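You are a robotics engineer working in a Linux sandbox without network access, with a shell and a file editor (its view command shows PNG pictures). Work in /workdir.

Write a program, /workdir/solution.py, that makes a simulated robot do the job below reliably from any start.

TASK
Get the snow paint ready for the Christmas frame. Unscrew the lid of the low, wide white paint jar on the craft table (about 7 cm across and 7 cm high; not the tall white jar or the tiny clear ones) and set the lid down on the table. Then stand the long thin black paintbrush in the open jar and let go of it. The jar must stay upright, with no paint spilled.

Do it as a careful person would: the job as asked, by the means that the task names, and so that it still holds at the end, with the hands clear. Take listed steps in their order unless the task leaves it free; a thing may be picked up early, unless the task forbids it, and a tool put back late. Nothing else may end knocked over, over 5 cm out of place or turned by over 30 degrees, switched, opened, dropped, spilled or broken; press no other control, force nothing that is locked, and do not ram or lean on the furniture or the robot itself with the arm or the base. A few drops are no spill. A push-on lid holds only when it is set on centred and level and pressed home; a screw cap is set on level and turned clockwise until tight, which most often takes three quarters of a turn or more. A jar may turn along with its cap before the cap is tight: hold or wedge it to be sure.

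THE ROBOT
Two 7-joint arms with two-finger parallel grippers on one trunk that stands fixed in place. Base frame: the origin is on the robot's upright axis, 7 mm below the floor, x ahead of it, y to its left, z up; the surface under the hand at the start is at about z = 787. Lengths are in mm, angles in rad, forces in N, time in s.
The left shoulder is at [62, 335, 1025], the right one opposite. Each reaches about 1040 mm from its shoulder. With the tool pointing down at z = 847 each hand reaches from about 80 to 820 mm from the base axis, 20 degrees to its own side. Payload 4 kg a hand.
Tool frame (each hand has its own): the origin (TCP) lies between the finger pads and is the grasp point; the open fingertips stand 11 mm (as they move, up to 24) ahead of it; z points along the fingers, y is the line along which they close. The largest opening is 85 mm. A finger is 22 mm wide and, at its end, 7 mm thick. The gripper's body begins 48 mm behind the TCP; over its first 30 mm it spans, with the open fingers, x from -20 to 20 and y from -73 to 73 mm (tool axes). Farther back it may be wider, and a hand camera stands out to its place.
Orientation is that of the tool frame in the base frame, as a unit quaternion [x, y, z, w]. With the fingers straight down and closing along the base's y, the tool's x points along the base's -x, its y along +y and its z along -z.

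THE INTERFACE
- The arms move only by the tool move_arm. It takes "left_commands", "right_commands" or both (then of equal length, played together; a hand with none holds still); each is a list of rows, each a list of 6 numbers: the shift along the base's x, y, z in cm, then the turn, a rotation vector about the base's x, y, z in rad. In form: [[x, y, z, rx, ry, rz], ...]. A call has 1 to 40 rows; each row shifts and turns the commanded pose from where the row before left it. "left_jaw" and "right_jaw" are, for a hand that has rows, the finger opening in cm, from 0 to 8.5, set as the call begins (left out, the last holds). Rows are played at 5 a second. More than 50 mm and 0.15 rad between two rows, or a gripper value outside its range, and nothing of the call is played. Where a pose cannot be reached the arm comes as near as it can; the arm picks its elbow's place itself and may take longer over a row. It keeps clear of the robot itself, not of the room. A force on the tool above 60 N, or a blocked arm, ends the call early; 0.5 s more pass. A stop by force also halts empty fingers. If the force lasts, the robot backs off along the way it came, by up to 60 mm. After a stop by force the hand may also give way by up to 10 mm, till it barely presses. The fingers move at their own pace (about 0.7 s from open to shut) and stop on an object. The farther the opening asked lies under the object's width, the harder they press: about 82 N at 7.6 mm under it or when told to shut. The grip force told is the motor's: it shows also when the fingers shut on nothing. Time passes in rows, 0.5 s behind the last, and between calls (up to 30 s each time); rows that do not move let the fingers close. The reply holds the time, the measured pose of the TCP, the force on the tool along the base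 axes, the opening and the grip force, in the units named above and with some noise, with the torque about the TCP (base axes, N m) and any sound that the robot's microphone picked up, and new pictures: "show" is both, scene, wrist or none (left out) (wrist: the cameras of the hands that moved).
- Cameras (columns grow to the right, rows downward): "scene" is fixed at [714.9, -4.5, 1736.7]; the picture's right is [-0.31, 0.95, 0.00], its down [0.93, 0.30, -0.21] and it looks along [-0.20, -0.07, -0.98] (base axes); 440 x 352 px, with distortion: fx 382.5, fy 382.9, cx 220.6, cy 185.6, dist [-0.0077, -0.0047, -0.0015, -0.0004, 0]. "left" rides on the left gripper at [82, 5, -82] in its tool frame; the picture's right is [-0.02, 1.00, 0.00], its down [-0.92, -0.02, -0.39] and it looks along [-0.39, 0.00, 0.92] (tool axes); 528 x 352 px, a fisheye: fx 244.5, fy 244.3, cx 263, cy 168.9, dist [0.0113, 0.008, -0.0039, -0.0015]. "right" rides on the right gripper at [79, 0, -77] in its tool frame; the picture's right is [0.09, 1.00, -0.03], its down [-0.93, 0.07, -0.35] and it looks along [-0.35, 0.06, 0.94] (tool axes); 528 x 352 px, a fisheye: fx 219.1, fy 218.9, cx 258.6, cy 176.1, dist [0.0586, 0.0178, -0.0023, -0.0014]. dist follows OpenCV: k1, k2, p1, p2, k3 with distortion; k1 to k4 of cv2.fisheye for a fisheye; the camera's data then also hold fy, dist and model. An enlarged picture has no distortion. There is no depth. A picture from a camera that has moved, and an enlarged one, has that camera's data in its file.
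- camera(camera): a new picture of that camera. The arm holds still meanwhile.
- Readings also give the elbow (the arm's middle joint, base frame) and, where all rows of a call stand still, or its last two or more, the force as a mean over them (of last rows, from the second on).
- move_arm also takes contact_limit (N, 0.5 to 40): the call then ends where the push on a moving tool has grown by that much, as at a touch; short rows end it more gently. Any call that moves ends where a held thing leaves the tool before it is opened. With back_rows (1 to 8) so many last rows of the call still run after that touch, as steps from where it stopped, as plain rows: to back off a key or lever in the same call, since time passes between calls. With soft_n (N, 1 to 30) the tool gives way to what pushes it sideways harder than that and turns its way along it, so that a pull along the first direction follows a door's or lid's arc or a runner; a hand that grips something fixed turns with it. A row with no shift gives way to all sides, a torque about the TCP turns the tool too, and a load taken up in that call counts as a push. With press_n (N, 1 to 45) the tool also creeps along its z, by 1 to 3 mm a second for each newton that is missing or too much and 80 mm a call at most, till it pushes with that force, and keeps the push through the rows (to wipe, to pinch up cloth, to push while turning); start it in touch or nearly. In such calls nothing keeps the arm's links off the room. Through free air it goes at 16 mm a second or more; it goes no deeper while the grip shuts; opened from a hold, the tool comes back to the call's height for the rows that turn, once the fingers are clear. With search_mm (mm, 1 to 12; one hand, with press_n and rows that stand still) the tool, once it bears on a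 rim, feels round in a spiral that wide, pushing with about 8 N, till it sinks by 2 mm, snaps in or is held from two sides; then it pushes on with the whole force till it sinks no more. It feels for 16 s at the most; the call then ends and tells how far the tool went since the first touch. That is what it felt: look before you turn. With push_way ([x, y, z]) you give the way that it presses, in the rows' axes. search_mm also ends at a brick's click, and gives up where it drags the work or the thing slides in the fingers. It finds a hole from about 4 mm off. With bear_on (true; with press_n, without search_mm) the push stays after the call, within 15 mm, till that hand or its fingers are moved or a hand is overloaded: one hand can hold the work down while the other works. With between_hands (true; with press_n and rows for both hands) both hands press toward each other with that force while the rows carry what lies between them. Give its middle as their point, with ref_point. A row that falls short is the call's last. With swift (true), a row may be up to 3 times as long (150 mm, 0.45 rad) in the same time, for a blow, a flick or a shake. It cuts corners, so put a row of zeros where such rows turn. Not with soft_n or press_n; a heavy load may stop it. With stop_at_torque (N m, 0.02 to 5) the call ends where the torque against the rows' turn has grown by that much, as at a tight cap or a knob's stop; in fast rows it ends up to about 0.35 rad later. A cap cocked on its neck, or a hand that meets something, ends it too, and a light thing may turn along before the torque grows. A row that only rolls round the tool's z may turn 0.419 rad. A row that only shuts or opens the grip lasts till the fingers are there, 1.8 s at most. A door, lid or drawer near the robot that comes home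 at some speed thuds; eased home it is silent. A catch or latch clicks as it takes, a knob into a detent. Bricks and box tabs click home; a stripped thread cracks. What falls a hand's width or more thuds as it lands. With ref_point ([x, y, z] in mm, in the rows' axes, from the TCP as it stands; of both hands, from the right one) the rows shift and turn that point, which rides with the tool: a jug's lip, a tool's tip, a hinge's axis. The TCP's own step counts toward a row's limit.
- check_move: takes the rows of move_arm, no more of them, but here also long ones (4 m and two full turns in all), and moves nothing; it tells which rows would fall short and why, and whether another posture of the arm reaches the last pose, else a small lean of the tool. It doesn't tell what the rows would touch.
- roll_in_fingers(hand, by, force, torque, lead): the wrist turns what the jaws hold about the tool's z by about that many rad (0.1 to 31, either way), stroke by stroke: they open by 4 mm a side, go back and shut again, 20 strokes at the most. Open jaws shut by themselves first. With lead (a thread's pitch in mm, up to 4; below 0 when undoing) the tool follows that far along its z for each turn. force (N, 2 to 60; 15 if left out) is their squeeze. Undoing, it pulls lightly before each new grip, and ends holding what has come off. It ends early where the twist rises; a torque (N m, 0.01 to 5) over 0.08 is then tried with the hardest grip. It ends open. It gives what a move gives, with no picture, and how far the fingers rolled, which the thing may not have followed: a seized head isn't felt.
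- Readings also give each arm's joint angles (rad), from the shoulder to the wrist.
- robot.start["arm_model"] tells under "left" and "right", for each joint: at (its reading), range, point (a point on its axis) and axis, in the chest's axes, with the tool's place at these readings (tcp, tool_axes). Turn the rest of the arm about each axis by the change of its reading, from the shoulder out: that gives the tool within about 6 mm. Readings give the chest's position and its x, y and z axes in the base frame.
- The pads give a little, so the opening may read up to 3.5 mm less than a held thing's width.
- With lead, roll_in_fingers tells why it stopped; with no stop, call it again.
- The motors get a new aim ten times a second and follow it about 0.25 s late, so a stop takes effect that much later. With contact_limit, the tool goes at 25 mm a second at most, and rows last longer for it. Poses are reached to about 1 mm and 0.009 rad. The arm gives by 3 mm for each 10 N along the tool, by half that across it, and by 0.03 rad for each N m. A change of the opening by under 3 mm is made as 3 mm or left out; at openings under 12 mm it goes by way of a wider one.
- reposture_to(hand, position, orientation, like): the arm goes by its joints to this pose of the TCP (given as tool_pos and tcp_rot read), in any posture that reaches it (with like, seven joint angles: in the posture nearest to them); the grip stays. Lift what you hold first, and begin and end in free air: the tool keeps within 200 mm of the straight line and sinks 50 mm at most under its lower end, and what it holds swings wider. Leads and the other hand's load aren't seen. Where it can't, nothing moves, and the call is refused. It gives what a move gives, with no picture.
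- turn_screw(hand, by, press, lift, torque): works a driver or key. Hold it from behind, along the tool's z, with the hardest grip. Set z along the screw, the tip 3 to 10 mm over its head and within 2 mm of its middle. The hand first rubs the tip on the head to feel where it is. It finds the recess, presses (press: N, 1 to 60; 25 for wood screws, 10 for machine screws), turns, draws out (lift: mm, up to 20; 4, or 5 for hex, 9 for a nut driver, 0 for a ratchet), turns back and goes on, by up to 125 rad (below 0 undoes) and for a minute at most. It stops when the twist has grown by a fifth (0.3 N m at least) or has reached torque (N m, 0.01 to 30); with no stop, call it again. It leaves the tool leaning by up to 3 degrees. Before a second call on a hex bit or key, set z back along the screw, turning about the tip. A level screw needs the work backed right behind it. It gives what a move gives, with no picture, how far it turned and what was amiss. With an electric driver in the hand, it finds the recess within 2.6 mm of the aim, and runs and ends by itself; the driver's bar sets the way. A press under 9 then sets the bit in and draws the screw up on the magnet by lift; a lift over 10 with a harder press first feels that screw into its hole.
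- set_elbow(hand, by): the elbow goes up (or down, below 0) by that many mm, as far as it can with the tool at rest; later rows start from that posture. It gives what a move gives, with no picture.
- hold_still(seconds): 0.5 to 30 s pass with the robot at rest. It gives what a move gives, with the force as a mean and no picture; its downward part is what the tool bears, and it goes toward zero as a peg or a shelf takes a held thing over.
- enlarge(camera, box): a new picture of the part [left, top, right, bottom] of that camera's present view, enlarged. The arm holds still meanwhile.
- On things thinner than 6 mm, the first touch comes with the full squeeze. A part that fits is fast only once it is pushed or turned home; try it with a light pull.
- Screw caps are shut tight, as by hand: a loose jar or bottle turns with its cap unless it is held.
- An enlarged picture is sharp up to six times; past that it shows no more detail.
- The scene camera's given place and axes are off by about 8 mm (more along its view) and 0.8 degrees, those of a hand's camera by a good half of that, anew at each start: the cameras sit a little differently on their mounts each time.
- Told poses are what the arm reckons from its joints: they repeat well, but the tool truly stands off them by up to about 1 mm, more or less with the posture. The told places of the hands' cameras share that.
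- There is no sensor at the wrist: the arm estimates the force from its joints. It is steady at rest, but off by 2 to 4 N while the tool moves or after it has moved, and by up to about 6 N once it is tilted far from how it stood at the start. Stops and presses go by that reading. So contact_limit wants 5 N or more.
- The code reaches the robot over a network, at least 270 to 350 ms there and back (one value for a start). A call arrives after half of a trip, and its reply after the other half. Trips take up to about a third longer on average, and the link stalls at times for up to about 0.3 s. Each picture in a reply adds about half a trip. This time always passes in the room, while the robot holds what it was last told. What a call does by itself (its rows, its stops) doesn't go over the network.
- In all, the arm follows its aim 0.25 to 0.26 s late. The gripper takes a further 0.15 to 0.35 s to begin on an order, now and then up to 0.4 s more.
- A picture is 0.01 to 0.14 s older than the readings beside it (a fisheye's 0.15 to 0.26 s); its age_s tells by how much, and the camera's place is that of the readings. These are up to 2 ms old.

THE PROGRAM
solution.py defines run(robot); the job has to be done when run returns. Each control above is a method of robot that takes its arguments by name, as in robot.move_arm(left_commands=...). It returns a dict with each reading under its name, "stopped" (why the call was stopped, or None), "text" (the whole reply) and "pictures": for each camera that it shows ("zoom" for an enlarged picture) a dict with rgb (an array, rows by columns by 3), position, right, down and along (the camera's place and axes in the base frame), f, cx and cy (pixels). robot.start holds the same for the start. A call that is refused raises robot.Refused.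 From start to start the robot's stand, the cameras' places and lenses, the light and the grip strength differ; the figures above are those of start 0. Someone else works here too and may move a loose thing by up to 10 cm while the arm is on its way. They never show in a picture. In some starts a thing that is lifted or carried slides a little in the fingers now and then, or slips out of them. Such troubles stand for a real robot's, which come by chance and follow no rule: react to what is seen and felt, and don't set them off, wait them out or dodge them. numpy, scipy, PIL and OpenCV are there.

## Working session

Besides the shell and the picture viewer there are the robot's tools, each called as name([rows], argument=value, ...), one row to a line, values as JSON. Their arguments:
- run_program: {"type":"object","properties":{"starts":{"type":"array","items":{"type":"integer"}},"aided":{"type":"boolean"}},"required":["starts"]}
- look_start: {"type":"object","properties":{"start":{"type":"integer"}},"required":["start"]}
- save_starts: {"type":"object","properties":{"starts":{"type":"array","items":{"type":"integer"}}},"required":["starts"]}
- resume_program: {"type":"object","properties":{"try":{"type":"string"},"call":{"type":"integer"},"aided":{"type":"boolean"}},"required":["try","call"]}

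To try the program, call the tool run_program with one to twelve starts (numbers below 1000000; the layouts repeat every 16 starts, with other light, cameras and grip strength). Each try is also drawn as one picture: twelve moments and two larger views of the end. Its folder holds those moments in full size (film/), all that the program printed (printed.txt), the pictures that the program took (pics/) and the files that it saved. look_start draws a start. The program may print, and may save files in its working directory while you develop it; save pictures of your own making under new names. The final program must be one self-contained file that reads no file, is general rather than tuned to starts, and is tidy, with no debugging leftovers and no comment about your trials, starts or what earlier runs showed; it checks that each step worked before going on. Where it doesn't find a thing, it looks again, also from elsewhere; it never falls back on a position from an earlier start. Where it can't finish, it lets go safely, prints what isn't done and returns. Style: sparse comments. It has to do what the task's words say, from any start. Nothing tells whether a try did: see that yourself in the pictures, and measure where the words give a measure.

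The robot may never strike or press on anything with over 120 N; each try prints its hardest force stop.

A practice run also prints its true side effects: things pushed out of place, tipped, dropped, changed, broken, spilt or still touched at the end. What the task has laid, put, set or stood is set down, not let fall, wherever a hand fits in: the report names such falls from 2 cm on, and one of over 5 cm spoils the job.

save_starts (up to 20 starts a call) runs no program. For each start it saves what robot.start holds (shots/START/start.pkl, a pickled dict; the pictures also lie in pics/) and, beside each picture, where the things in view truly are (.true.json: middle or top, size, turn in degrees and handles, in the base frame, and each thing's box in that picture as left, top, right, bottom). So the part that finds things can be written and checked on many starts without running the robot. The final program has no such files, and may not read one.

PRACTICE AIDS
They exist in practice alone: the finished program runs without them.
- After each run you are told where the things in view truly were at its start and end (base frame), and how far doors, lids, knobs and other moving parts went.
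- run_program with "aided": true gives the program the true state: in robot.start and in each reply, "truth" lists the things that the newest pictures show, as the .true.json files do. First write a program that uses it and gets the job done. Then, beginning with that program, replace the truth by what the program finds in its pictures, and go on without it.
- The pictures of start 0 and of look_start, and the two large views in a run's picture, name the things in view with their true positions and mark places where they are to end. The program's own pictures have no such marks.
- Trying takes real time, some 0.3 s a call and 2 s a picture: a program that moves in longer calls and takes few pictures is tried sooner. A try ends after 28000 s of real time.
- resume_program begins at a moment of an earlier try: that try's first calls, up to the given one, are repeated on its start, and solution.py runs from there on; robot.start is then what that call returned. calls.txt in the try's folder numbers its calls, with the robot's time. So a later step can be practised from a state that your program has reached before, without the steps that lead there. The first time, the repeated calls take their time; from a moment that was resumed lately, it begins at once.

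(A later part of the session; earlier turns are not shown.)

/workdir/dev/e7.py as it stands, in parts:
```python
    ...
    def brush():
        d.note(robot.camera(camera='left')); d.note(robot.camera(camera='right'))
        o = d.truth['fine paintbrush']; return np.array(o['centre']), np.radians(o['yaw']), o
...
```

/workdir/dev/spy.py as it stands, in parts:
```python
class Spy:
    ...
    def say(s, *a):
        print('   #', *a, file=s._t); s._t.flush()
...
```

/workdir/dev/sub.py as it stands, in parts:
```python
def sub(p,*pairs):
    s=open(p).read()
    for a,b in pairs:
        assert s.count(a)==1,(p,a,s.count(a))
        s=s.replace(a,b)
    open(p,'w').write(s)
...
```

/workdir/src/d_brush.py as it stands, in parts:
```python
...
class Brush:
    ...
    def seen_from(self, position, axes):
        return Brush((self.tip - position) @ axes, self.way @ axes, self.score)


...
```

```bash
cd /workdir && cat src/f_job.py
```

```text
GOOD_JAR, FAIR_JAR, GOOD_LID, GOOD_BRUSH = 0.72, 0.45, 0.55, 0.15
HOLD_TILT, WATCH_YAW, WATCH_TILT, MOST_LEAN = np.radians([72, -86, 80, 46])
HALF_STROKE, THREAD_PITCH = 0.7, 4.0
JAR_SQUEEZE, LID_GRIP, CARRY_HEIGHT = 58, 21, 95
# The brush in the jar: its tip's mm past the axis and over the foot, then its lean in degrees.
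IN_MOUTH, STANDING = (2, 42, 40.5), (23, 4.5, 40.5)
# A grasp of the brush: mm from its tip, then the hand's yaw and tilt against it in degrees.
STAND_GRASPS = [(grip, 0, tilt) for grip in (94, 125, 155) for tilt in (42, 36, 50, 30, 60, 22)]
SHIFT_GRASPS = [(grip, yaw, tilt) for tilt in (0, 30, 55) for grip in (94, 130, 60, 155, 40) for yaw in (0, 180)]
LOOKOUTS = ((450, -300, 260), (0.5, 0.6)), ((560, -100, 240), (0.4, 0.7)), ((480, -250, 280), (-0.6, 0.2))


class Job:
    """The left hand holds the jar and later watches; the right one takes the lid and the brush."""

    def __init__(self, robot):
        readings = dict(robot.start)
        self.left, self.right = Hand(robot, readings, "left"), Hand(robot, readings, "right")
        self.eyes = Eyes(robot)
        self.jar = self.lid = self.rest_pose = None
        self.tight_places = []

    def stand_back(self, lookout=LOOKOUTS[0]):
        place, attitude = lookout
        self.right.rise_to(self.eyes.table + 190)
        self.right.go(np.add(place, self.eyes.table * UP), attitude)
        self.right.postured = False

    def looks_around(self):
        """Views from all cameras: from where the hands are, then from elsewhere."""
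        yield [self.eyes.look(camera) for camera in CAMERAS]
        for lookout in LOOKOUTS:
            self.stand_back(lookout)
            yield [self.eyes.look(camera) for camera in CAMERAS]

    def sight_round(self, shape, guess, cameras):
        views = [self.eyes.look_at(camera, guess.foot + shape[1].mean() * UP, 80) for camera in cameras]
        return fit_round(views, shape, guess, guess.foot[2])

    def search_round(self, shape, regions, good=GOOD_JAR):
        for views in self.looks_around():
            guesses = [guess for centre, reach in regions for guess in find_round(views, shape, centre, reach)]
            for guess in sorted(guesses, key=lambda fit: -fit.score)[:3]:
                fit = guess if guess.score > 0.85 else self.sight_round(shape, guess, CAMERAS)
                say('search', guess, fit)
                if fit.score > good:
                    return fit
        return None

    def track_jar(self, shape):
        """Look at the jar anew; give how far it is from where it was thought to be."""
        before = Round(np.r_[self.jar.foot[:2], self.eyes.table], self.jar.scale)
        jar = self.sight_round(shape, before, ("left", "right"))
        say('jar', jar)
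        if jar.score < (FAIR_JAR if gap(jar.foot, before.foot) < 5 else GOOD_JAR):
            jar = self.search_round(shape, [(before.foot, 200)])
        if jar is None:
            raise Trouble("the jar is no longer to be seen")
        self.jar = jar
        return gap(jar.foot, before.foot)

    def above_jar(self, height):
        return self.jar.foot + height * self.jar.scale * UP

    def hold_yaw(self):
        """The yaw at which the left hand can come at the jar with an uncramped arm."""
        for yaw in bearing(self.jar.foot - self.left.shoulder) - np.arange(0.25, 1.0, 0.01):
            if gap(self.jar.foot - (150 + WRIST) * heading(yaw), self.left.shoulder) > 290:
                break
        return yaw

    def stand_yaw(self):
        """The brush comes in across the right arm's plane, which keeps the wrist bent."""
        return bearing(self.jar.foot - self.right.shoulder) - 0.75

    def watch_jar(self):
        position, attitude = self.above_jar(120) - 370 * heading(WATCH_YAW), (WATCH_YAW, WATCH_TILT)
        self.left.travel(position + self.left.into_reach(position, attitude), attitude)

    def find_jar(self):
        self.eyes.measure_table([], (40, 10))
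        self.jar = self.search_round(SHUT_JAR, [(self.eyes.middle, 450)])
        if self.jar is None:
            raise Trouble("the jar is not to be seen")

    def wait_above_jar(self, yaw):
        above = self.above_jar(170)
        self.right.travel(above + self.right.into_reach(above), (yaw, 0))

    def stand_by(self):
        yaw = self.hold_yaw()
        self.wait_above_jar(yaw)
        self.left.travel(self.above_jar(110) - 150 * heading(yaw), (yaw, HOLD_TILT), jaw=WIDE_OPEN)
        return yaw

    def back_off_left(self, distance):
        self.left.set_jaw(WIDE_OPEN)
        self.left.go(self.left.position - distance * self.left.axes[:, 2], step=20)

    def hold_jar(self):
        self.stand_by()
        views = [self.eyes.look("left"), self.eyes.look("right")]
        self.eyes.measure_table(views, (16, 6))
        say('table', self.eyes.table, len(self.eyes.table_points))
        for _ in range(5):
            self.track_jar(SHUT_JAR)
            yaw = self.stand_by()
            for back, height, options in ((90, 45, {}), (6, 30, {"contact_limit": 10})):
                target = self.above_jar(height) - back * heading(yaw)
                if not self.left.go(target, (yaw, HOLD_TILT), 20, **options) or self.track_jar(SHUT_JAR) > 4:
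                    break
            else:
                self.left.set_jaw(71 * self.jar.scale)
                self.left.set_jaw(JAR_SQUEEZE * self.jar.scale)
                if self.left.holds:
                    return
            self.back_off_left(150 - back)
        raise Trouble("the left hand can't take hold of the jar")

    def bring_jar_in_reach(self):
        shift, start = self.right.into_reach(self.above_jar(100)), self.left.position
        if shift.any():
            self.left.go(start + 12 * UP, step=5)
            self.left.go(start + 12 * UP + shift, step=10)
            self.left.lower_to_touch(start[2] - 1)
            self.jar.foot += shift
            self.track_jar(SHUT_JAR)

    def jar_stayed_down(self):
        views = [self.eyes.look("left"), self.eyes.look("right")]
        down, lifted = (fit_round(views, OPEN_JAR, self.jar, self.jar.foot[2] + rise) for rise in (0, 16))
        say('parted', down.score, lifted.score)
        return down.score > lifted.score + 0.04

    def lid_lifts_off(self):
        """Pull lightly: a lid that is still on the thread takes the other hand along, or the jar alone."""
        def parted():
            return (self.right.position - start - self.left.position + left_start)[2]

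        start, left_start = self.right.position, self.left.position
        self.right.play([row(3.5)] * 2 + [row()] * 2)
        say('pull', parted())
        if parted() < 2.5:
            self.right.play([row(-3.5)] * 2)
            return False
        self.right.go(start + 18 * UP, step=5, contact_limit=12)
        if parted() > 14 and self.jar_stayed_down():
            return True
        self.left.set_jaw(self.left.opening + 6)
        self.right.go(start, step=5, contact_limit=8)
        self.left.set_jaw(JAR_SQUEEZE * self.jar.scale)
        return False

    def turn_lid(self, loose):
        """Turn the lid stroke by stroke until it comes away; a loose one is first tried as it is."""
        hand, width, turn = self.right, 64 * self.jar.scale, HALF_STROKE / 5
        self.rest_pose = self.above_jar(66) + 6 * UP, (self.left.attitude[0] - HALF_STROKE, 0)
        hand.go(self.above_jar(105), self.rest_pose[1], jaw=width + 15)
        if not hand.go(*self.rest_pose, 10, contact_limit=10):
            return False
        hand.set_jaw(width - 9)
        if loose and self.lid_lifts_off():
            return True
        for _ in range(9):
            hand.play([row()] + [row(THREAD_PITCH * turn / (2 * np.pi), turn)] * 10, jaw=width - 9)
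            if not (hand.holds and self.left.holds):
                break
            if self.lid_lifts_off():
                return True
            hand.play([row()] + [row(0, -turn)] * 10, jaw=width + 12)
        return False

    def unscrew_lid(self, loose=False):
        for attempt in range(4):
            self.hold_jar()
            self.bring_jar_in_reach()
            off = self.turn_lid(loose or attempt > 0)
            if not off:
                self.right.set_jaw(WIDE_OPEN)
                self.right.rise_to(self.eyes.table + 170)
            self.back_off_left(85)
            if off:
                self.watch_jar()
                return
        raise Trouble("the lid doesn't come off")

    def free_spot(self, near, need, taken):
        """A bare place with that much room round it; `taken` lists places and radii to keep off."""
        points, room = free_room(self.eyes.overview, self.eyes.table_points)
        for place, radius in taken + [(self.jar.foot, 55), (self.left.position, 110)]:
            room = np.minimum(room, gap(points, place) - radius)
        strain = np.maximum(np.abs(gap(points, self.right.shoulder) - 520) - 140, 0)
        return points[(10 * (np.maximum(need - room, 0) + strain) + gap(points, near)).argmin()]

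    def put_down(self, position, attitude, slack):
        """Lower what the right hand holds, and let go if it comes to rest within the slack of that pose."""
        hand = self.right
        hand.rise_to(self.eyes.table + CARRY_HEIGHT)
        if hand.holds:
            hand.go(np.r_[position[:2], hand.position[2]], attitude, 25)
        if hand.holds and hand.go(position + 15 * UP, attitude, 10, contact_limit=8):
            hand.lower_to_touch(position[2] - 10)
        down = hand.holds and np.linalg.norm(hand.position - position) < slack
        say('put down', position, hand.position, down)
        if down:
            hand.set_jaw(hand.opening + 16)
        hand.rise_to(self.eyes.table + (CARRY_HEIGHT if hand.holds else 150))
        return down

    def set_lid_down(self):
        taken = [(self.jar.foot - back * heading(yaw), 20) for back in (100, 170) for yaw in (self.stand_yaw(), WATCH_YAW)]
        for _ in range(8):
            if not self.right.holds:
                self.pick_lid()
            spot = self.free_spot(self.right.position - 30 * EAST, 62, taken)
            self.rest_pose = spot + LID_GRIP * UP, self.right.attitude
            if self.put_down(*self.rest_pose, 9):
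                self.lid = Round(spot)
                return
            if self.right.holds:
                taken.append((spot, 30))
        raise Trouble("the lid doesn't come to lie on the table")

    def pick_lid(self):
        """Take up a lid that has slipped, from the jar's neck or from the table."""
        hand = self.right
        hand.rise_to(self.eyes.table + 170)
        hand.set_jaw(WIDE_OPEN)
        lid = self.search_round(LID_TOP, [(self.above_jar(55), 60), (self.jar.foot, 400)], GOOD_LID)
        if lid is None:
            raise Trouble("the lid is not to be seen")
        apart = gap(lid.foot, self.jar.foot)
        if apart < 5:
            self.unscrew_lid(loose=True)
            return
        yaw = wrap(2 * bearing(lid.foot - self.jar.foot)) / 2 if apart < 130 else 0
        above = np.r_[lid.foot[:2], self.eyes.table + 150]
        hand.go(above + hand.into_reach(above), (yaw, 0))
        lid = max(lid, self.sight_round(LID_TOP, lid, CAMERAS), key=lambda fit: fit.score)
        say('pick lid', lid)
        hand.go(lid.foot + 65 * UP, (yaw, 0), 20, jaw=64 * self.jar.scale + 17)
        hand.go(lid.foot + LID_GRIP * UP, (yaw, 0), 10, contact_limit=8)
        hand.set_jaw(64 * self.jar.scale - 9)

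    def search_brush(self):
        for views in self.looks_around():
            for view in views:
                for guess in brush_candidates(view, self.eyes.middle + 80 * EAST, 400):
                    brush = self.sight_brush(view.camera, guess)
                    say('brush', view.camera, guess, brush)
                    if brush and brush.score > GOOD_BRUSH:
                        return self.with_slope(brush)
        raise Trouble("the brush is not to be seen")

    def with_slope(self, brush):
        """Near the jar, see from the side whether the brush leans on it."""
        if gap(brush.at(BRUSH_LENGTH / 2), self.jar.foot) < 140:
            side = self.sight_brush("left", brush, np.cross(brush.way, UP))
            say('slope', side)
            if side and side.score > GOOD_BRUSH / 2 and abs(side.way[2]) > 0.2:
                return side
        return brush

    def sight_brush(self, camera, guess, facing=UP):
        """The brush near the guess, or None; one that is faint or partly hidden counts only where it was expected."""
        view = self.eyes.look_at(camera, guess.at(BRUSH_LENGTH / 2), 125)
        for part in HANDLE_PARTS:
            brush = fit_brush(view, guess, unit(facing - facing @ guess.way * guess.way), part)
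            say('part', part, round(float(brush.score), 2), round(np.linalg.norm(brush.tip - guess.tip)))
            if (brush.score > 0.06 and part == HANDLE_PARTS[0]
                    or brush.score > 0.01 and np.linalg.norm(brush.tip - guess.tip) < 12):
                return brush
        return None

    def pick_pose(self, brush, grasp):
        yaw, tilt = np.radians(grasp[1:]) + [bearing(brush.way), np.arcsin(brush.way[2])]
        attitude = np.array([self.right.own_yaw(yaw), tilt])
        return brush.at(grasp[0]) - BRUSH_RADIUS * UP - tool_axes(*attitude) @ PAD_CORNER, attitude

    def dip_pose(self, held, past, height, lean):
        attitude = self.stand_yaw(), np.radians(lean) - np.arctan2(held.way[0], held.way[2])
        tip = self.above_jar(height) + past * self.jar.scale * heading(attitude[0])
        return tip - tool_axes(*attitude) @ held.tip, attitude

    def hover_pose(self, held):
        """The tip over the jar's mouth, the brush as level as the arm can hold it there."""
        poses = [self.dip_pose(held, 0, 72, lean) for lean in range(90, 35, -5)]
        return min(poses, key=lambda pose: np.linalg.norm(self.right.into_reach(*pose)))

    def hand_fits(self, position, attitude):
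        """Whether that pose of the right hand is in reach and clear of the things known."""
        body = position + HAND_SHAPE @ tool_axes(*attitude).T
        for thing, height in ((self.jar, 66), (self.lid, 26)):
            if ((gap(body, thing.foot) < 46) & (body[:, 2] < self.eyes.table + height)).any():
                return False
        if any(gap(position, place) < 20 for place in self.tight_places):
            return False
        return abs(attitude[0] - self.right.middle_yaw) < 2.9 and not self.right.into_reach(position, attitude).any()

    def choose_grasp(self, brush):
        """A grasp and, if the brush can't go to the jar in it, a pose in which to lay it down more handily."""
        for grasp in STAND_GRASPS:
            position, attitude = self.pick_pose(brush, grasp)
            standing = self.dip_pose(brush.seen_from(position, tool_axes(*attitude)), *STANDING)
            if (abs(attitude[0] - self.stand_yaw()) < 1.5 and not self.right.into_reach(*standing).any()
                    and self.hand_fits(position, attitude) and self.right.reaches(position, attitude)):
                return grasp, None
        spot = self.free_spot(self.jar.foot + 150 * NORTH, 100, [(self.lid.foot, 40)]) + BRUSH_RADIUS * UP
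        for grasp, way in itertools.product(SHIFT_GRASPS, heading(self.stand_yaw() + np.array([0, 0.5, -0.5]))):
            poses = [self.pick_pose(lying, grasp) for lying in (brush, Brush(spot + BRUSH_LENGTH / 2 * way, way))]
            if all(self.hand_fits(*pose) for pose in poses) and self.right.reaches(*poses[0]):
                return grasp, poses[1]
        raise Trouble("the brush lies out of reach")

    def pick_brush(self, brush, grasp):
        """Give the brush in the tool's frame, or None if it wasn't caught as planned."""
        hand = self.right
        if not hand.postured:
            self.wait_above_jar(0)
        for height in (100, 45):
            position, attitude = self.pick_pose(brush, grasp)
            back = 0.75 * height * np.sin(attitude[1]) * heading(attitude[0])
            hand.go(position + height * UP - back, attitude, jaw=65)
            brush = self.sight_brush("right", brush)
            say('over brush', brush)
            if not brush or gap(self.pick_pose(brush, grasp)[0], position) > 25:
                return None
        position, attitude = self.rest_pose = self.pick_pose(brush, grasp)
        hand.go(position + 35 * UP, attitude, 15, jaw=24)
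        if not hand.go(position + 8 * UP, attitude, 10, contact_limit=8):
            self.tight_places.append(position)
            return None
        hand.lower_to_touch(position[2] - 7)
        hand.play([row(-3.5)])
        last = self.sight_brush("right", brush)
        if not last or gap(last.tip, brush.tip) > 12:
            return None
        hand.set_jaw(0)
        held = brush.seen_from(hand.position, hand.axes)
        held.tip[1] = held.way[1] = 0
        return held if hand.holds and hand.opening < 12 else None

    def sight_held(self, held):
        position, axes = self.right.position, self.right.axes
        brush = self.sight_brush("left", Brush(position + axes @ held.tip, unit(axes @ held.way)), axes[:, 1])
        say('held', brush, brush.seen_from(position, axes))
        return brush.seen_from(position, axes)

    def dip_brush(self, held):
        """Tip the held brush into the jar; True once it reaches the bottom."""
        hand = self.right
        hand.rise_to(self.eyes.table + CARRY_HEIGHT + 5)
        for _ in range(4):
            if not (hand.holds and hand.go(*self.hover_pose(held), 25)):
                break
            if self.track_jar(OPEN_JAR) > 10:
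                self.watch_jar()
                continue
            held = self.sight_held(held)
            if not held or np.linalg.norm(held.tip) < 90:
                break
            standing = self.dip_pose(held, *STANDING)
            if hand.go(*self.dip_pose(held, *IN_MOUTH), 5):
                hand.go(*standing, 5, contact_limit=6)
            jar = self.sight_round(OPEN_JAR, self.jar, ("left", "right"))
            say('still', jar, hand.position - standing[0])
            if not hand.holds:
                break
            if jar.score > FAIR_JAR and max(gap(jar.foot, self.jar.foot), np.linalg.norm(hand.position - standing[0])) < 10:
                return True
            hand.go(*self.dip_pose(held, *IN_MOUTH), 10)
        return False

    def brush_in_jar(self):
        self.right.rise_to(self.eyes.table + 190)
        self.track_jar(OPEN_JAR)
        brush = leaning_brush(*(self.eyes.look_at(hand, self.above_jar(70), 140) for hand in ("left", "right")), self.jar)
        say('stands', brush)
        return brush if brush.score > 0.3 else None

    def draw_brush(self, brush):
        """Like pick_brush, for a brush that hangs aslant in the jar."""
        hand, (_, attitude) = self.right, self.pick_pose(brush, STAND_GRASPS[0])
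        hand.go(brush.at(115) + 90 * UP, attitude, jaw=45)
        hand.go(brush.at(115) + 8 * UP, attitude, 10, contact_limit=6)
        hand.set_jaw(0)
        if not hand.holds:
            return None
        held = brush.seen_from(hand.position, hand.axes)
        hand.go(hand.position - 30 * brush.way + 4 * UP, step=5)
        hand.rise_to(hand.position[2] + 40)
        return held

    def stand_brush(self):
        hand, in_jar = self.right, None
        for _ in range(12):
            if in_jar:
                held, handier = self.draw_brush(in_jar), None
            else:
                brush = self.search_brush()
                grasp, handier = self.choose_grasp(brush)
                say('grasp', grasp, handier)
                held = self.pick_brush(brush, grasp)
            if not held:
                hand.set_jaw(hand.opening + 20)
            elif handier:
                self.put_down(*handier, 40)
            elif self.dip_brush(held):
                hand.set_jaw(14)
                hand.set_jaw(45)
            elif hand.holds:
                self.put_down(*self.rest_pose, 40)
            if hand.holds:
                raise Trouble("the brush can't be laid down")
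            in_jar = self.brush_in_jar()
            if not in_jar:
                self.stand_back()
            elif np.arccos(-in_jar.way[2]) < MOST_LEAN:
                return
        raise Trouble("the brush doesn't stay in the fingers or in the jar")

    def clear_hands(self):
        """Set down what is still held and take both hands away."""
        if self.left.holds:
            self.right.set_jaw(WIDE_OPEN)
            self.right.rise_to(self.eyes.table + 170)
            self.back_off_left(120)
        if self.right.holds:
            self.put_down(*self.rest_pose, np.inf)
        self.right.rise_to(self.eyes.table + 190)
        self.right.go(np.add(LOOKOUTS[0][0], self.eyes.table * UP), (self.right.attitude[0], 0))


def run(robot):
    job = Job(robot)
    steps = [("find the jar", job.find_jar), ("unscrew the lid", job.unscrew_lid),
             ("set the lid down", job.set_lid_down), ("stand the brush in the jar", job.stand_brush)]
    try:
        while steps:
            steps[0][1]()
            steps.pop(0)
        print("Done: the lid lies on the table and the brush stands in the jar.")
    except (Trouble, robot.Refused) as trouble:
        print(f"Not done: {', '.join(name for name, _ in steps)} ({trouble}).")
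    with suppress(robot.Refused):
        job.clear_hands()
```

```bash
cd /workdir && cat src/b_calib.py src/c_round.py src/d_brush.py; cat dev/build.py dev/sum.sh dev/sub.py
```

```text
MOUNT_DOUBT = np.array([5, 5, 12, 0.008, 0.008, 0.008])


def grain_matches(views, centre, reach):
    """Match patches of the table's grain between the views' top-down projections."""
    cell, half = 2.0, 14
    span = int(reach / cell)
    points = grid(centre, 330, 450, cell)
    spots = list(itertools.product(*(range(half + span, n - half - span, 20) for n in points.shape[:2])))
    maps = []
    for view in views:
        grey = np.log(view.sample(points, 0.8).mean(-1) + 20)
        steep = unit(view.eye - points)[..., 2] > 0.4
        usable = ndimage.minimum_filter(view.sees(points) & steep, 2 * half + 1)
        maps.append((blur(grey, 0.8) - blur(grey, 3.0), usable))
    matches = []
    for a, b in itertools.combinations(range(len(views)), 2):
        found = []
        for i, j in spots:
            if not (maps[a][1][i, j] and maps[b][1][i, j]):
                continue
            patch = maps[a][0][i - half:i + half + 1, j - half:j + half + 1]
            wide = half + span
            fit = cv2.matchTemplate(maps[b][0][i - wide:i + wide + 1, j - wide:j + wide + 1],
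                                    patch, cv2.TM_CCOEFF_NORMED)
            r, c = np.unravel_index(fit.argmax(), fit.shape)
            if fit[r, c] > 0.65 and 0 < r < 2 * span and 0 < c < 2 * span:
                shift = [r - span + peak_offset(*fit[r - 1:r + 2, c]),
                         c - span + peak_offset(*fit[r, c - 1:c + 2]), 0]
                found.append((points[i, j], points[i, j] + cell * np.array(shift)))
        if len(found) >= 4:
            here, there = np.array(found).transpose(1, 0, 2)
            noise = (0.5 + 0.2 * np.maximum(views[a].pixel(here), views[b].pixel(here)))[:, None]
            matches.append((a, views[a].local(here), b, views[b].local(there), noise))
    return matches


def calibrate(views, mounts, centre, reach):
    """Correct the camera mounts in place; give the points of the table top on which the views agree."""
    matches = grain_matches(views, centre, reach)
    if not matches:
        return np.empty((0, 3))
    names = list(mounts)
    doubt = np.concatenate([MOUNT_DOUBT * (1 if name == "scene" else 0.6) for name in names])

    def landings(x):
        frames = [view.frame(x[:-1].reshape(-1, 6)[names.index(view.camera)]) for view in views]

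        def land(k, rays):
            eye, axes = frames[k]
            rays = rays @ axes
            return eye + rays * (x[-1] - eye[2]) / rays[:, 2:]
        return np.concatenate([[land(a, p), land(b, q)] for a, p, b, q, _ in matches], 1)

    def misses(x):
        return np.subtract(*landings(x))[:, :2] / noise

    noise = np.concatenate([match[-1] for match in matches])
    x = np.r_[np.concatenate([mounts[name] for name in names]), centre[2]]
    for scale in np.geomspace(reach / 2, 0.7, 6):
        weight = 1 / (1 + (misses(x) ** 2).sum(1, keepdims=True) / scale ** 2)
        x = least_squares(lambda y: np.r_[(misses(y) * weight).ravel(), y[:-1] / doubt],
                          x, x_scale=np.r_[doubt, 5], max_nfev=4).x
    for name, fix in zip(names, x[:-1].reshape(-1, 6)):
        mounts[name][:] = fix
    return landings(x)[0, np.linalg.norm(misses(x), axis=1) < 1.5]


def rough_table_height(views):
    """The height at which the views' top-down projections agree best."""
    def agreement(z):
        points = grid(np.array([600.0, 0.0, z]), 250, 400, 5.0)
        maps = []
        for view in views:
            grey = np.log(view.sample(points, 3.0).mean(-1) + 20)
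            maps.append(np.clip(blur(grey, 1.5) - blur(grey, 7), -0.3, 0.3) * view.sees(points))
        return sum((a * b).sum() for a, b in itertools.combinations(maps, 2))
    return float(max(np.arange(700, 870, 10), key=agreement))


def free_room(views, table_points):
    """Points on the table top, and how far each is from any thing or edge."""
    cell = 3.0
    points = grid(table_points.mean(0), 400, 550, cell)
    top = np.zeros(points.shape[:2], np.uint8)
    cv2.fillConvexPoly(top, cv2.convexHull(np.int32((table_points - points[0, 0])[:, 1::-1] / cell)), 1)
    bare = top > 0
    for view in views:
        seen = view.sees(points) & (top > 0)
        red, green, blue = cv2.split(np.log(view.sample(points, 2.0) + 15))
        light, tint = (red + green + blue) / 3, np.dstack([red - blue, green - blue])
        coloured = np.linalg.norm(tint - np.median(tint[seen], 0), axis=-1) > 0.25
        pale = light > np.percentile(light[seen], [50, 99.8]) @ [0.25, 0.75]
        things = ndimage.binary_opening(coloured, np.ones((2, 2))) | ndimage.binary_opening(pale, np.ones((4, 4)))
        bare &= ~(seen & things)
    return points[bare], cell * ndimage.distance_transform_edt(bare)[bare]


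def turned(*corners):
    """Radius and height samples of a solid of revolution, from its (height, radius) corners."""
    heights, radii = np.array(corners, float).T
    levels = np.union1d(heights, np.arange(heights[0], heights[-1], 2.0))
    return np.interp(levels, heights, radii), levels


BODY = (0, 27.5), (10, 34.2), (41, 34.2), (50, 27.2)
SHUT_JAR = turned(*BODY, (51, 32), (65.3, 32), (66.3, 31))
OPEN_JAR = turned(*BODY, (56.2, 27.2))
LID_TOP = turned((14, 32), (15.5, 31.5))


@dataclass
class Round:
    foot: np.ndarray
    scale: float = 1.0
    score: float = 0.0


def clearance(eye, points, shape, foot, scale):
    """How far the sight lines through the points pass outside the shape."""
    radii, levels = shape
    rays = (points - eye)[..., None, :]
    crossings = eye + rays * ((foot[2] + scale * levels - eye[2]) / rays[..., 2])[..., None]
    return (gap(crossings, foot) - scale * radii).min(-1)


def outline(view, shape, foot, scale, window):
    """Along spokes round the expected shape: the sharpest fall in brightness and its contrast."""
    middle = foot + UP * shape[1][-1] * scale / 2
    sight = unit(middle - view.eye)
    across = unit(np.cross(sight, view.told_axes[1]))
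    spokes = heading(np.linspace(0, 2 * np.pi, 72, endpoint=False)) @ [across, np.cross(sight, across), sight]
    points = middle + spokes[:, None] * np.arange(10, 70, 0.4)[:, None]
    soft = max(0.5, 0.4 * view.pixel(middle))
    grey = view.sample(points, soft).min(-1)
    near = np.abs(clearance(view.eye, points, shape, foot, scale)) < window + view.pixel(middle)
    spoke, edge = np.arange(len(spokes)), (-np.gradient(grey, axis=1) * near).argmax(1)
    inner, outer = (grey[spoke, np.clip(edge + side * int(6 * soft), 0, grey.shape[1] - 1)] for side in (-1, 1))
    found = points[spoke, edge]
    return found, np.clip(2.5 * np.log((inner + 10) / (outer + 10)), 0, 1) * view.sees(found)


def fit_round(views, shape, guess, table, spread=(1.5, 0.03)):
    """Fit a white shape to its outlines; `spread` is the doubt in its foot's height and in its scale."""
    x = np.r_[guess.foot[:2], table, guess.scale]
    noise = [0.4 + 0.4 * view.pixel(guess.foot) for view in views]

    def misses(y, edges):
        return np.array([clearance(view.eye, points, shape, y[:3], y[3]) / n
                         for view, (points, _), n in zip(views, edges, noise)])

    for window in (14, 10, 6, 4, 2.5):
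        edges = [outline(view, shape, x[:3], x[3], window) for view in views]
        weight = np.array([contrast for _, contrast in edges]) / (1 + (misses(x, edges) / window) ** 2) / 4
        x = least_squares(lambda y: np.r_[(misses(y, edges) * weight).ravel(), (y[2:] - [table, guess.scale]) / spread],
                          x, x_scale=[1, 1, 1, 0.02], max_nfev=5).x
    edges = [outline(view, shape, x[:3], x[3], 6) for view in views]
    agreed = np.array([contrast for _, contrast in edges]) * (np.abs(misses(x, edges)) < 2.5)
    seen = np.array([view.sees(points).mean() for view, (points, _) in zip(views, edges)])
    best_views = sorted(agreed[seen > 0.6].mean(1) / seen[seen > 0.6])[-2:] or [0]
    return Round(x[:3], x[3], np.mean(best_views) - 4 * max(0, abs(x[3] - 1) - 0.06))


def find_round(views, shape, centre, reach):
    """Fits of the shape to the white blobs near the centre."""
    points = grid(centre + UP * shape[1][-1], reach, reach, 3.0)
    fits = []
    for view in views:
        white = ndimage.minimum_filter(view.sample(points, 1.5).min(-1), 5)
        blob = (blur(white, 4) - blur(white, 12)) * view.sees(points)
        peaks = (blob == ndimage.maximum_filter(blob, 15)) & (blob > 0)
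        for spot in [*points[peaks][np.argsort(-blob[peaks])[:7]], centre]:
            if not any(gap(spot, fit.foot) < 8 for fit in fits):
                fits.append(fit_round(views, shape, Round(spot), centre[2], (4, 0.03)))
    return fits


BRISTLES, FERRULE, BRUSH_LENGTH, BRUSH_RADIUS = 16, 39, 180, 3.0
HANDLE_PARTS = (FERRULE, BRUSH_LENGTH), (FERRULE, 75), (100, BRUSH_LENGTH)


@dataclass
class Brush:
    tip: np.ndarray
    way: np.ndarray  # from the handle toward the tip
    score: float = 0.0

    def at(self, from_tip):
        return self.tip - from_tip * self.way

    def seen_from(self, position, axes):
        return Brush((self.tip - position) @ axes, self.way @ axes, self.score)


def brush_likeness(light, warmth, seen, cell, part):
    """For each cell, how well it fits the tip of a brush that points down the rows and shows that part."""
    def mean(image, begin, end, aside=0):
        shift = np.float32([[1, 0, aside / cell], [0, 1, (begin + end) / 2 / cell]])
        return warp(cv2.blur(image, (1, int((end - begin) / cell) | 1)), shift)

    def deviation(begin, end):
        return np.sqrt(np.abs(mean(light ** 2, begin, end) - mean(light, begin, end) ** 2))

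    def beside(image, pick, aside):
        return pick(mean(image, -2, 2, -aside), mean(image, -2, 2, aside))

    def stands_out(image, *rivals):
        tuft = mean(image, 3, BRISTLES)
        return tuft - np.max([beside(tuft, np.maximum, 7), mean(image, -12, -3), *rivals], 0)

    light, warmth = (cv2.blur(image, (int(3 / cell) | 1, 1)) for image in (light, warmth))
    shaft = part[0] + 4, min(part[1], BRUSH_LENGTH - 30)
    uneven = deviation(*shaft)
    dark = mean(np.clip(beside(light, np.minimum, 5.5) - light, -0.3, 0.5), *part)
    handle = 3 * dark + np.log((beside(uneven, np.minimum, 6) + 0.05) / (uneven + 0.05))
    shine, tint = mean(light, BRISTLES, FERRULE), mean(warmth, BRISTLES, FERRULE)
    ferrule = shine - mean(light, FERRULE, FERRULE + 23) - 2 * np.abs(tint - mean(warmth, *shaft))
    painted = 2 * dark.clip(0) * np.minimum(stands_out(light), shine - beside(shine, np.maximum, 7))
    bristles = np.maximum(2.5 * stands_out(warmth, tint), painted)
    plain = np.exp(-(uneven / 0.35) ** 2 - (deviation(BRISTLES + 4, FERRULE - 4) / 0.2) ** 2)
    return np.tanh(np.maximum([handle, ferrule, bristles], 0.02)).prod(0) * plain * mean(seen, 0, shaft[1]) ** 4


def match_brush(view, centre, half_u, half_v, cell, angles, u=EAST, v=NORTH, part=HANDLE_PARTS[0]):
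    """The best brush for each angle on the plane through the centre, the best first."""
    points = grid(centre, half_u, half_v, cell, u, v)
    red, green, blue = cv2.split(np.log(view.sample(points, cell / 2) + 10))
    layers = np.dstack([(red + green + blue) / 3, red - blue, view.sees(points)])
    middle = np.array(points.shape[:2]) // 2
    found = []
    for angle in angles:
        spin = cv2.getRotationMatrix2D(middle[::-1].tolist(), -np.degrees(angle), 1)
        likeness = brush_likeness(*cv2.split(warp(layers, spin)), cell, part)
        along, aside = (np.unravel_index(likeness.argmax(), likeness.shape) - middle) * cell
        way, side = np.cos(angle) * u + np.sin(angle) * v, np.cos(angle) * v - np.sin(angle) * u
        found.append(Brush(centre + along * way + aside * side, way, likeness.max()))
    return sorted(found, key=lambda brush: -brush.score)


def fit_brush(view, guess, normal, part):
    """The brush near a guess, on the plane with that normal."""
    for half_u, half_v, cell, swing in ((130, 80, 1.0, 0.6), (105, 18, 0.5, 0.03)):
        guess = match_brush(view, guess.at(BRUSH_LENGTH / 2), half_u, half_v, cell, np.linspace(-swing, swing, 61),
                            guess.way, np.cross(normal, guess.way), part)[0]
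    return guess


def brush_candidates(view, centre, reach):
    apart = []
    for brush in match_brush(view, centre + BRUSH_RADIUS * UP, reach, reach, 1.6, np.radians(np.arange(0, 360, 1.5))):
        if brush.score > 0.02 and all(gap(brush.tip, other.tip) > 30 for other in apart):
            apart.append(brush)
    return apart[:3]


def leaning_brush(side_view, top_view, jar):
    """The brush whose thin dark handle leans out over the open jar's rim."""
    yaws, leans = (a.reshape(-1, 1) for a in np.meshgrid(np.arange(0, 2 * np.pi, 0.03), np.arange(0.5, 1.4, 0.015)))
    outward = np.sin(leans)[..., None] * heading(yaws) + np.cos(leans)[..., None] * UP
    rim = jar.foot + jar.scale * (22.5 * heading(yaws) + 58 * UP)

    def contrast(view, begin, end):
        points = rim + outward * np.linspace(begin, end, 25)[:, None]
        aside = 6 * unit(np.cross(outward, points - view.eye))
        left, core, right = (np.log(view.sample(points + k * aside, 1.2).mean(-1) + 10) for k in (-1, 0, 1))
        return np.median((np.minimum(left, right) - core) * view.sees(points), 1).clip(0.05)

    score = np.sqrt(contrast(side_view, 20, 95) * contrast(top_view, -18, 12))
    best = score.argmax()
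    say('lean', np.degrees([yaws[best, 0], leans[best, 0]]), contrast(side_view, 20, 95)[best], contrast(top_view, -18, 12)[best])
    return Brush(rim[best, 0] - 65 * outward[best, 0], -outward[best, 0], score[best])
import sys,glob,re
mode=sys.argv[1]
s='\n\n\n'.join(open(f).read().strip('\n') for f in sorted(glob.glob('/workdir/src/*.py')))+'\n'
if mode=='final':
    s=''.join(l for l in s.splitlines(True) if not l.strip().startswith('say('))
else:
    s+=open('/workdir/dev/spy.py').read()+'''
_run = run
def run(robot):
    global say
    np.set_printoptions(precision=2, suppress=True, linewidth=200, legacy='1.25')
    robot = Spy(robot); say = robot.say
    _run(robot)
'''
    for f in sys.argv[2:]: s+=open(f).read()
open('/workdir/solution.py','w').write(s); compile(s,'s','exec'); print(len(s.splitlines()),'lines')
#!/bin/bash
for r in "$@"; do echo -n "$(basename $r): "; /workdir/dev/tr.sh $(basename $r) '# (pull|parted|part|lean|stands|still|grasp|put down|pick lid|PHANTOM|jar|search)|FORCED|left the tool' | sed -E 's/.*# (stands|still|pick lid|jar|search).*score=([0-9.]+).*/\1 \2/; s/.*FORCED.*/FORCED/; s/.*left the tool.*/LOST/; s/.*put down.* (True|False)/put \1/; s/ # //; s/^part 39, 180/F/; s/^part 39, 75/front/; s/^part 100, 180/rear/; s/^pull //' | tr '\n' ';'; echo; done
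def sub(p,*pairs):
    s=open(p).read()
    for a,b in pairs:
        assert s.count(a)==1,(p,a,s.count(a))
        s=s.replace(a,b)
    open(p,'w').write(s)
def between(p,a,b,new):
    s=open(p).read(); i=s.index(a); j=s.index(b,i); open(p,'w').write(s[:i]+new+s[j:])
```

```bash
cd /workdir && PYTHONPATH=dev python3 - <<'E'
from sub import *
sub('src/f_job.py',("""        say('held', brush, brush.seen_from(position, axes))
        return brush.seen_from(position, axes)""","""        say('held', brush, brush and brush.seen_from(position, axes))
        return brush and brush.seen_from(position, axes)"""))
E
python3 dev/build.py dev; ls runs | tail -5; grep -h '# held' runs/03*/printed.txt runs/015*/printed.txt 2>/dev/null | sed -E 's/.*score=([0-9.]{4}).*/\1/' | sort | tr '\n' ' '; cat dev/tr.sh
```

```text
1033 lines
036_start10
036_start12
036_start2
036_start3
036_start5
#!/bin/bash
grep -E "${2:-#|STOP|REFUSED}" /workdir/runs/$1/trace.txt | sed -E 's/array//g; s/np.float(64|32)//g; s/([0-9]\.[0-9]{2})[0-9]+/\1/g; s/ +/ /g; s/Round\(foot=|Brush\(tip=|[()]//g; s/the force on the tool changed by as much as was asked.*/touch/' | cut -c1-250
```

```bash
cd /workdir && grep -h '# held' runs/03*/trace.txt 2>/dev/null | sed -E 's/.*score=(np.float..\()?([0-9.]{4}).*/\2/' | sort | tr '\n' ' '; echo; for r in runs/03*; do grep -B3 '# held' $r/trace.txt | grep '# part' | sed -E 's/.*# part//' | tr '\n' ';'; echo; done | sort | uniq | head -50
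```

```text
   # held Brush(tip=array([571.81, -54.68, 859.4 ]), way=array([ 0.97, -0.24,  0.  ]), score=0.0) Brush(tip=array([85.65, -1.34, 85.59]), way=array([ 0.74, -0.  ,  0.67]), score=0.0) 0.00 0.06 0.09 0.10 0.12 0.13 0.14 0.15 0.19 0.20 0.22 0.22 0.22 0.23 0.23 0.24 0.24 0.24 0.24 0.24 0.25 0.25 0.26 0.26 0.26 0.27 0.27 0.27 0.27 0.28 0.28 0.28 0.29 0.29 0.30 0.30 0.30 0.31 0.32 0.32 0.33 0.33 0.33 0.35 0.37 0.37 0.38 0.39 0.46 0.48 

 (39, 180) 0.09 3;
 (39, 180) 0.22 2;
 (39, 180) 0.23 1;
 (39, 180) 0.23 1; (39, 180) 0.13 4;
 (39, 180) 0.24 2; (39, 180) 0.24 3;
 (39, 180) 0.28 1;
 (39, 180) 0.28 1; (39, 180) 0.31 3;
 (39, 180) 0.28 3; (39, 180) 0.25 3;
 (39, 180) 0.3 1; (39, 180) 0.01 4; (39, 75) 0.02 5; (100, 180) 0.01 75;
 (39, 180) 0.32 1; (39, 180) 0.27 2; (39, 180) 0.21 1; (39, 180) 0.27 2;
 (39, 180) 0.36 3; (39, 180) 0.07 7;
 (39, 180) 0.39 2;
 (39, 180) 0.47 2; (39, 180) 0.33 28;
 (39, 180) 0.48 3;
```

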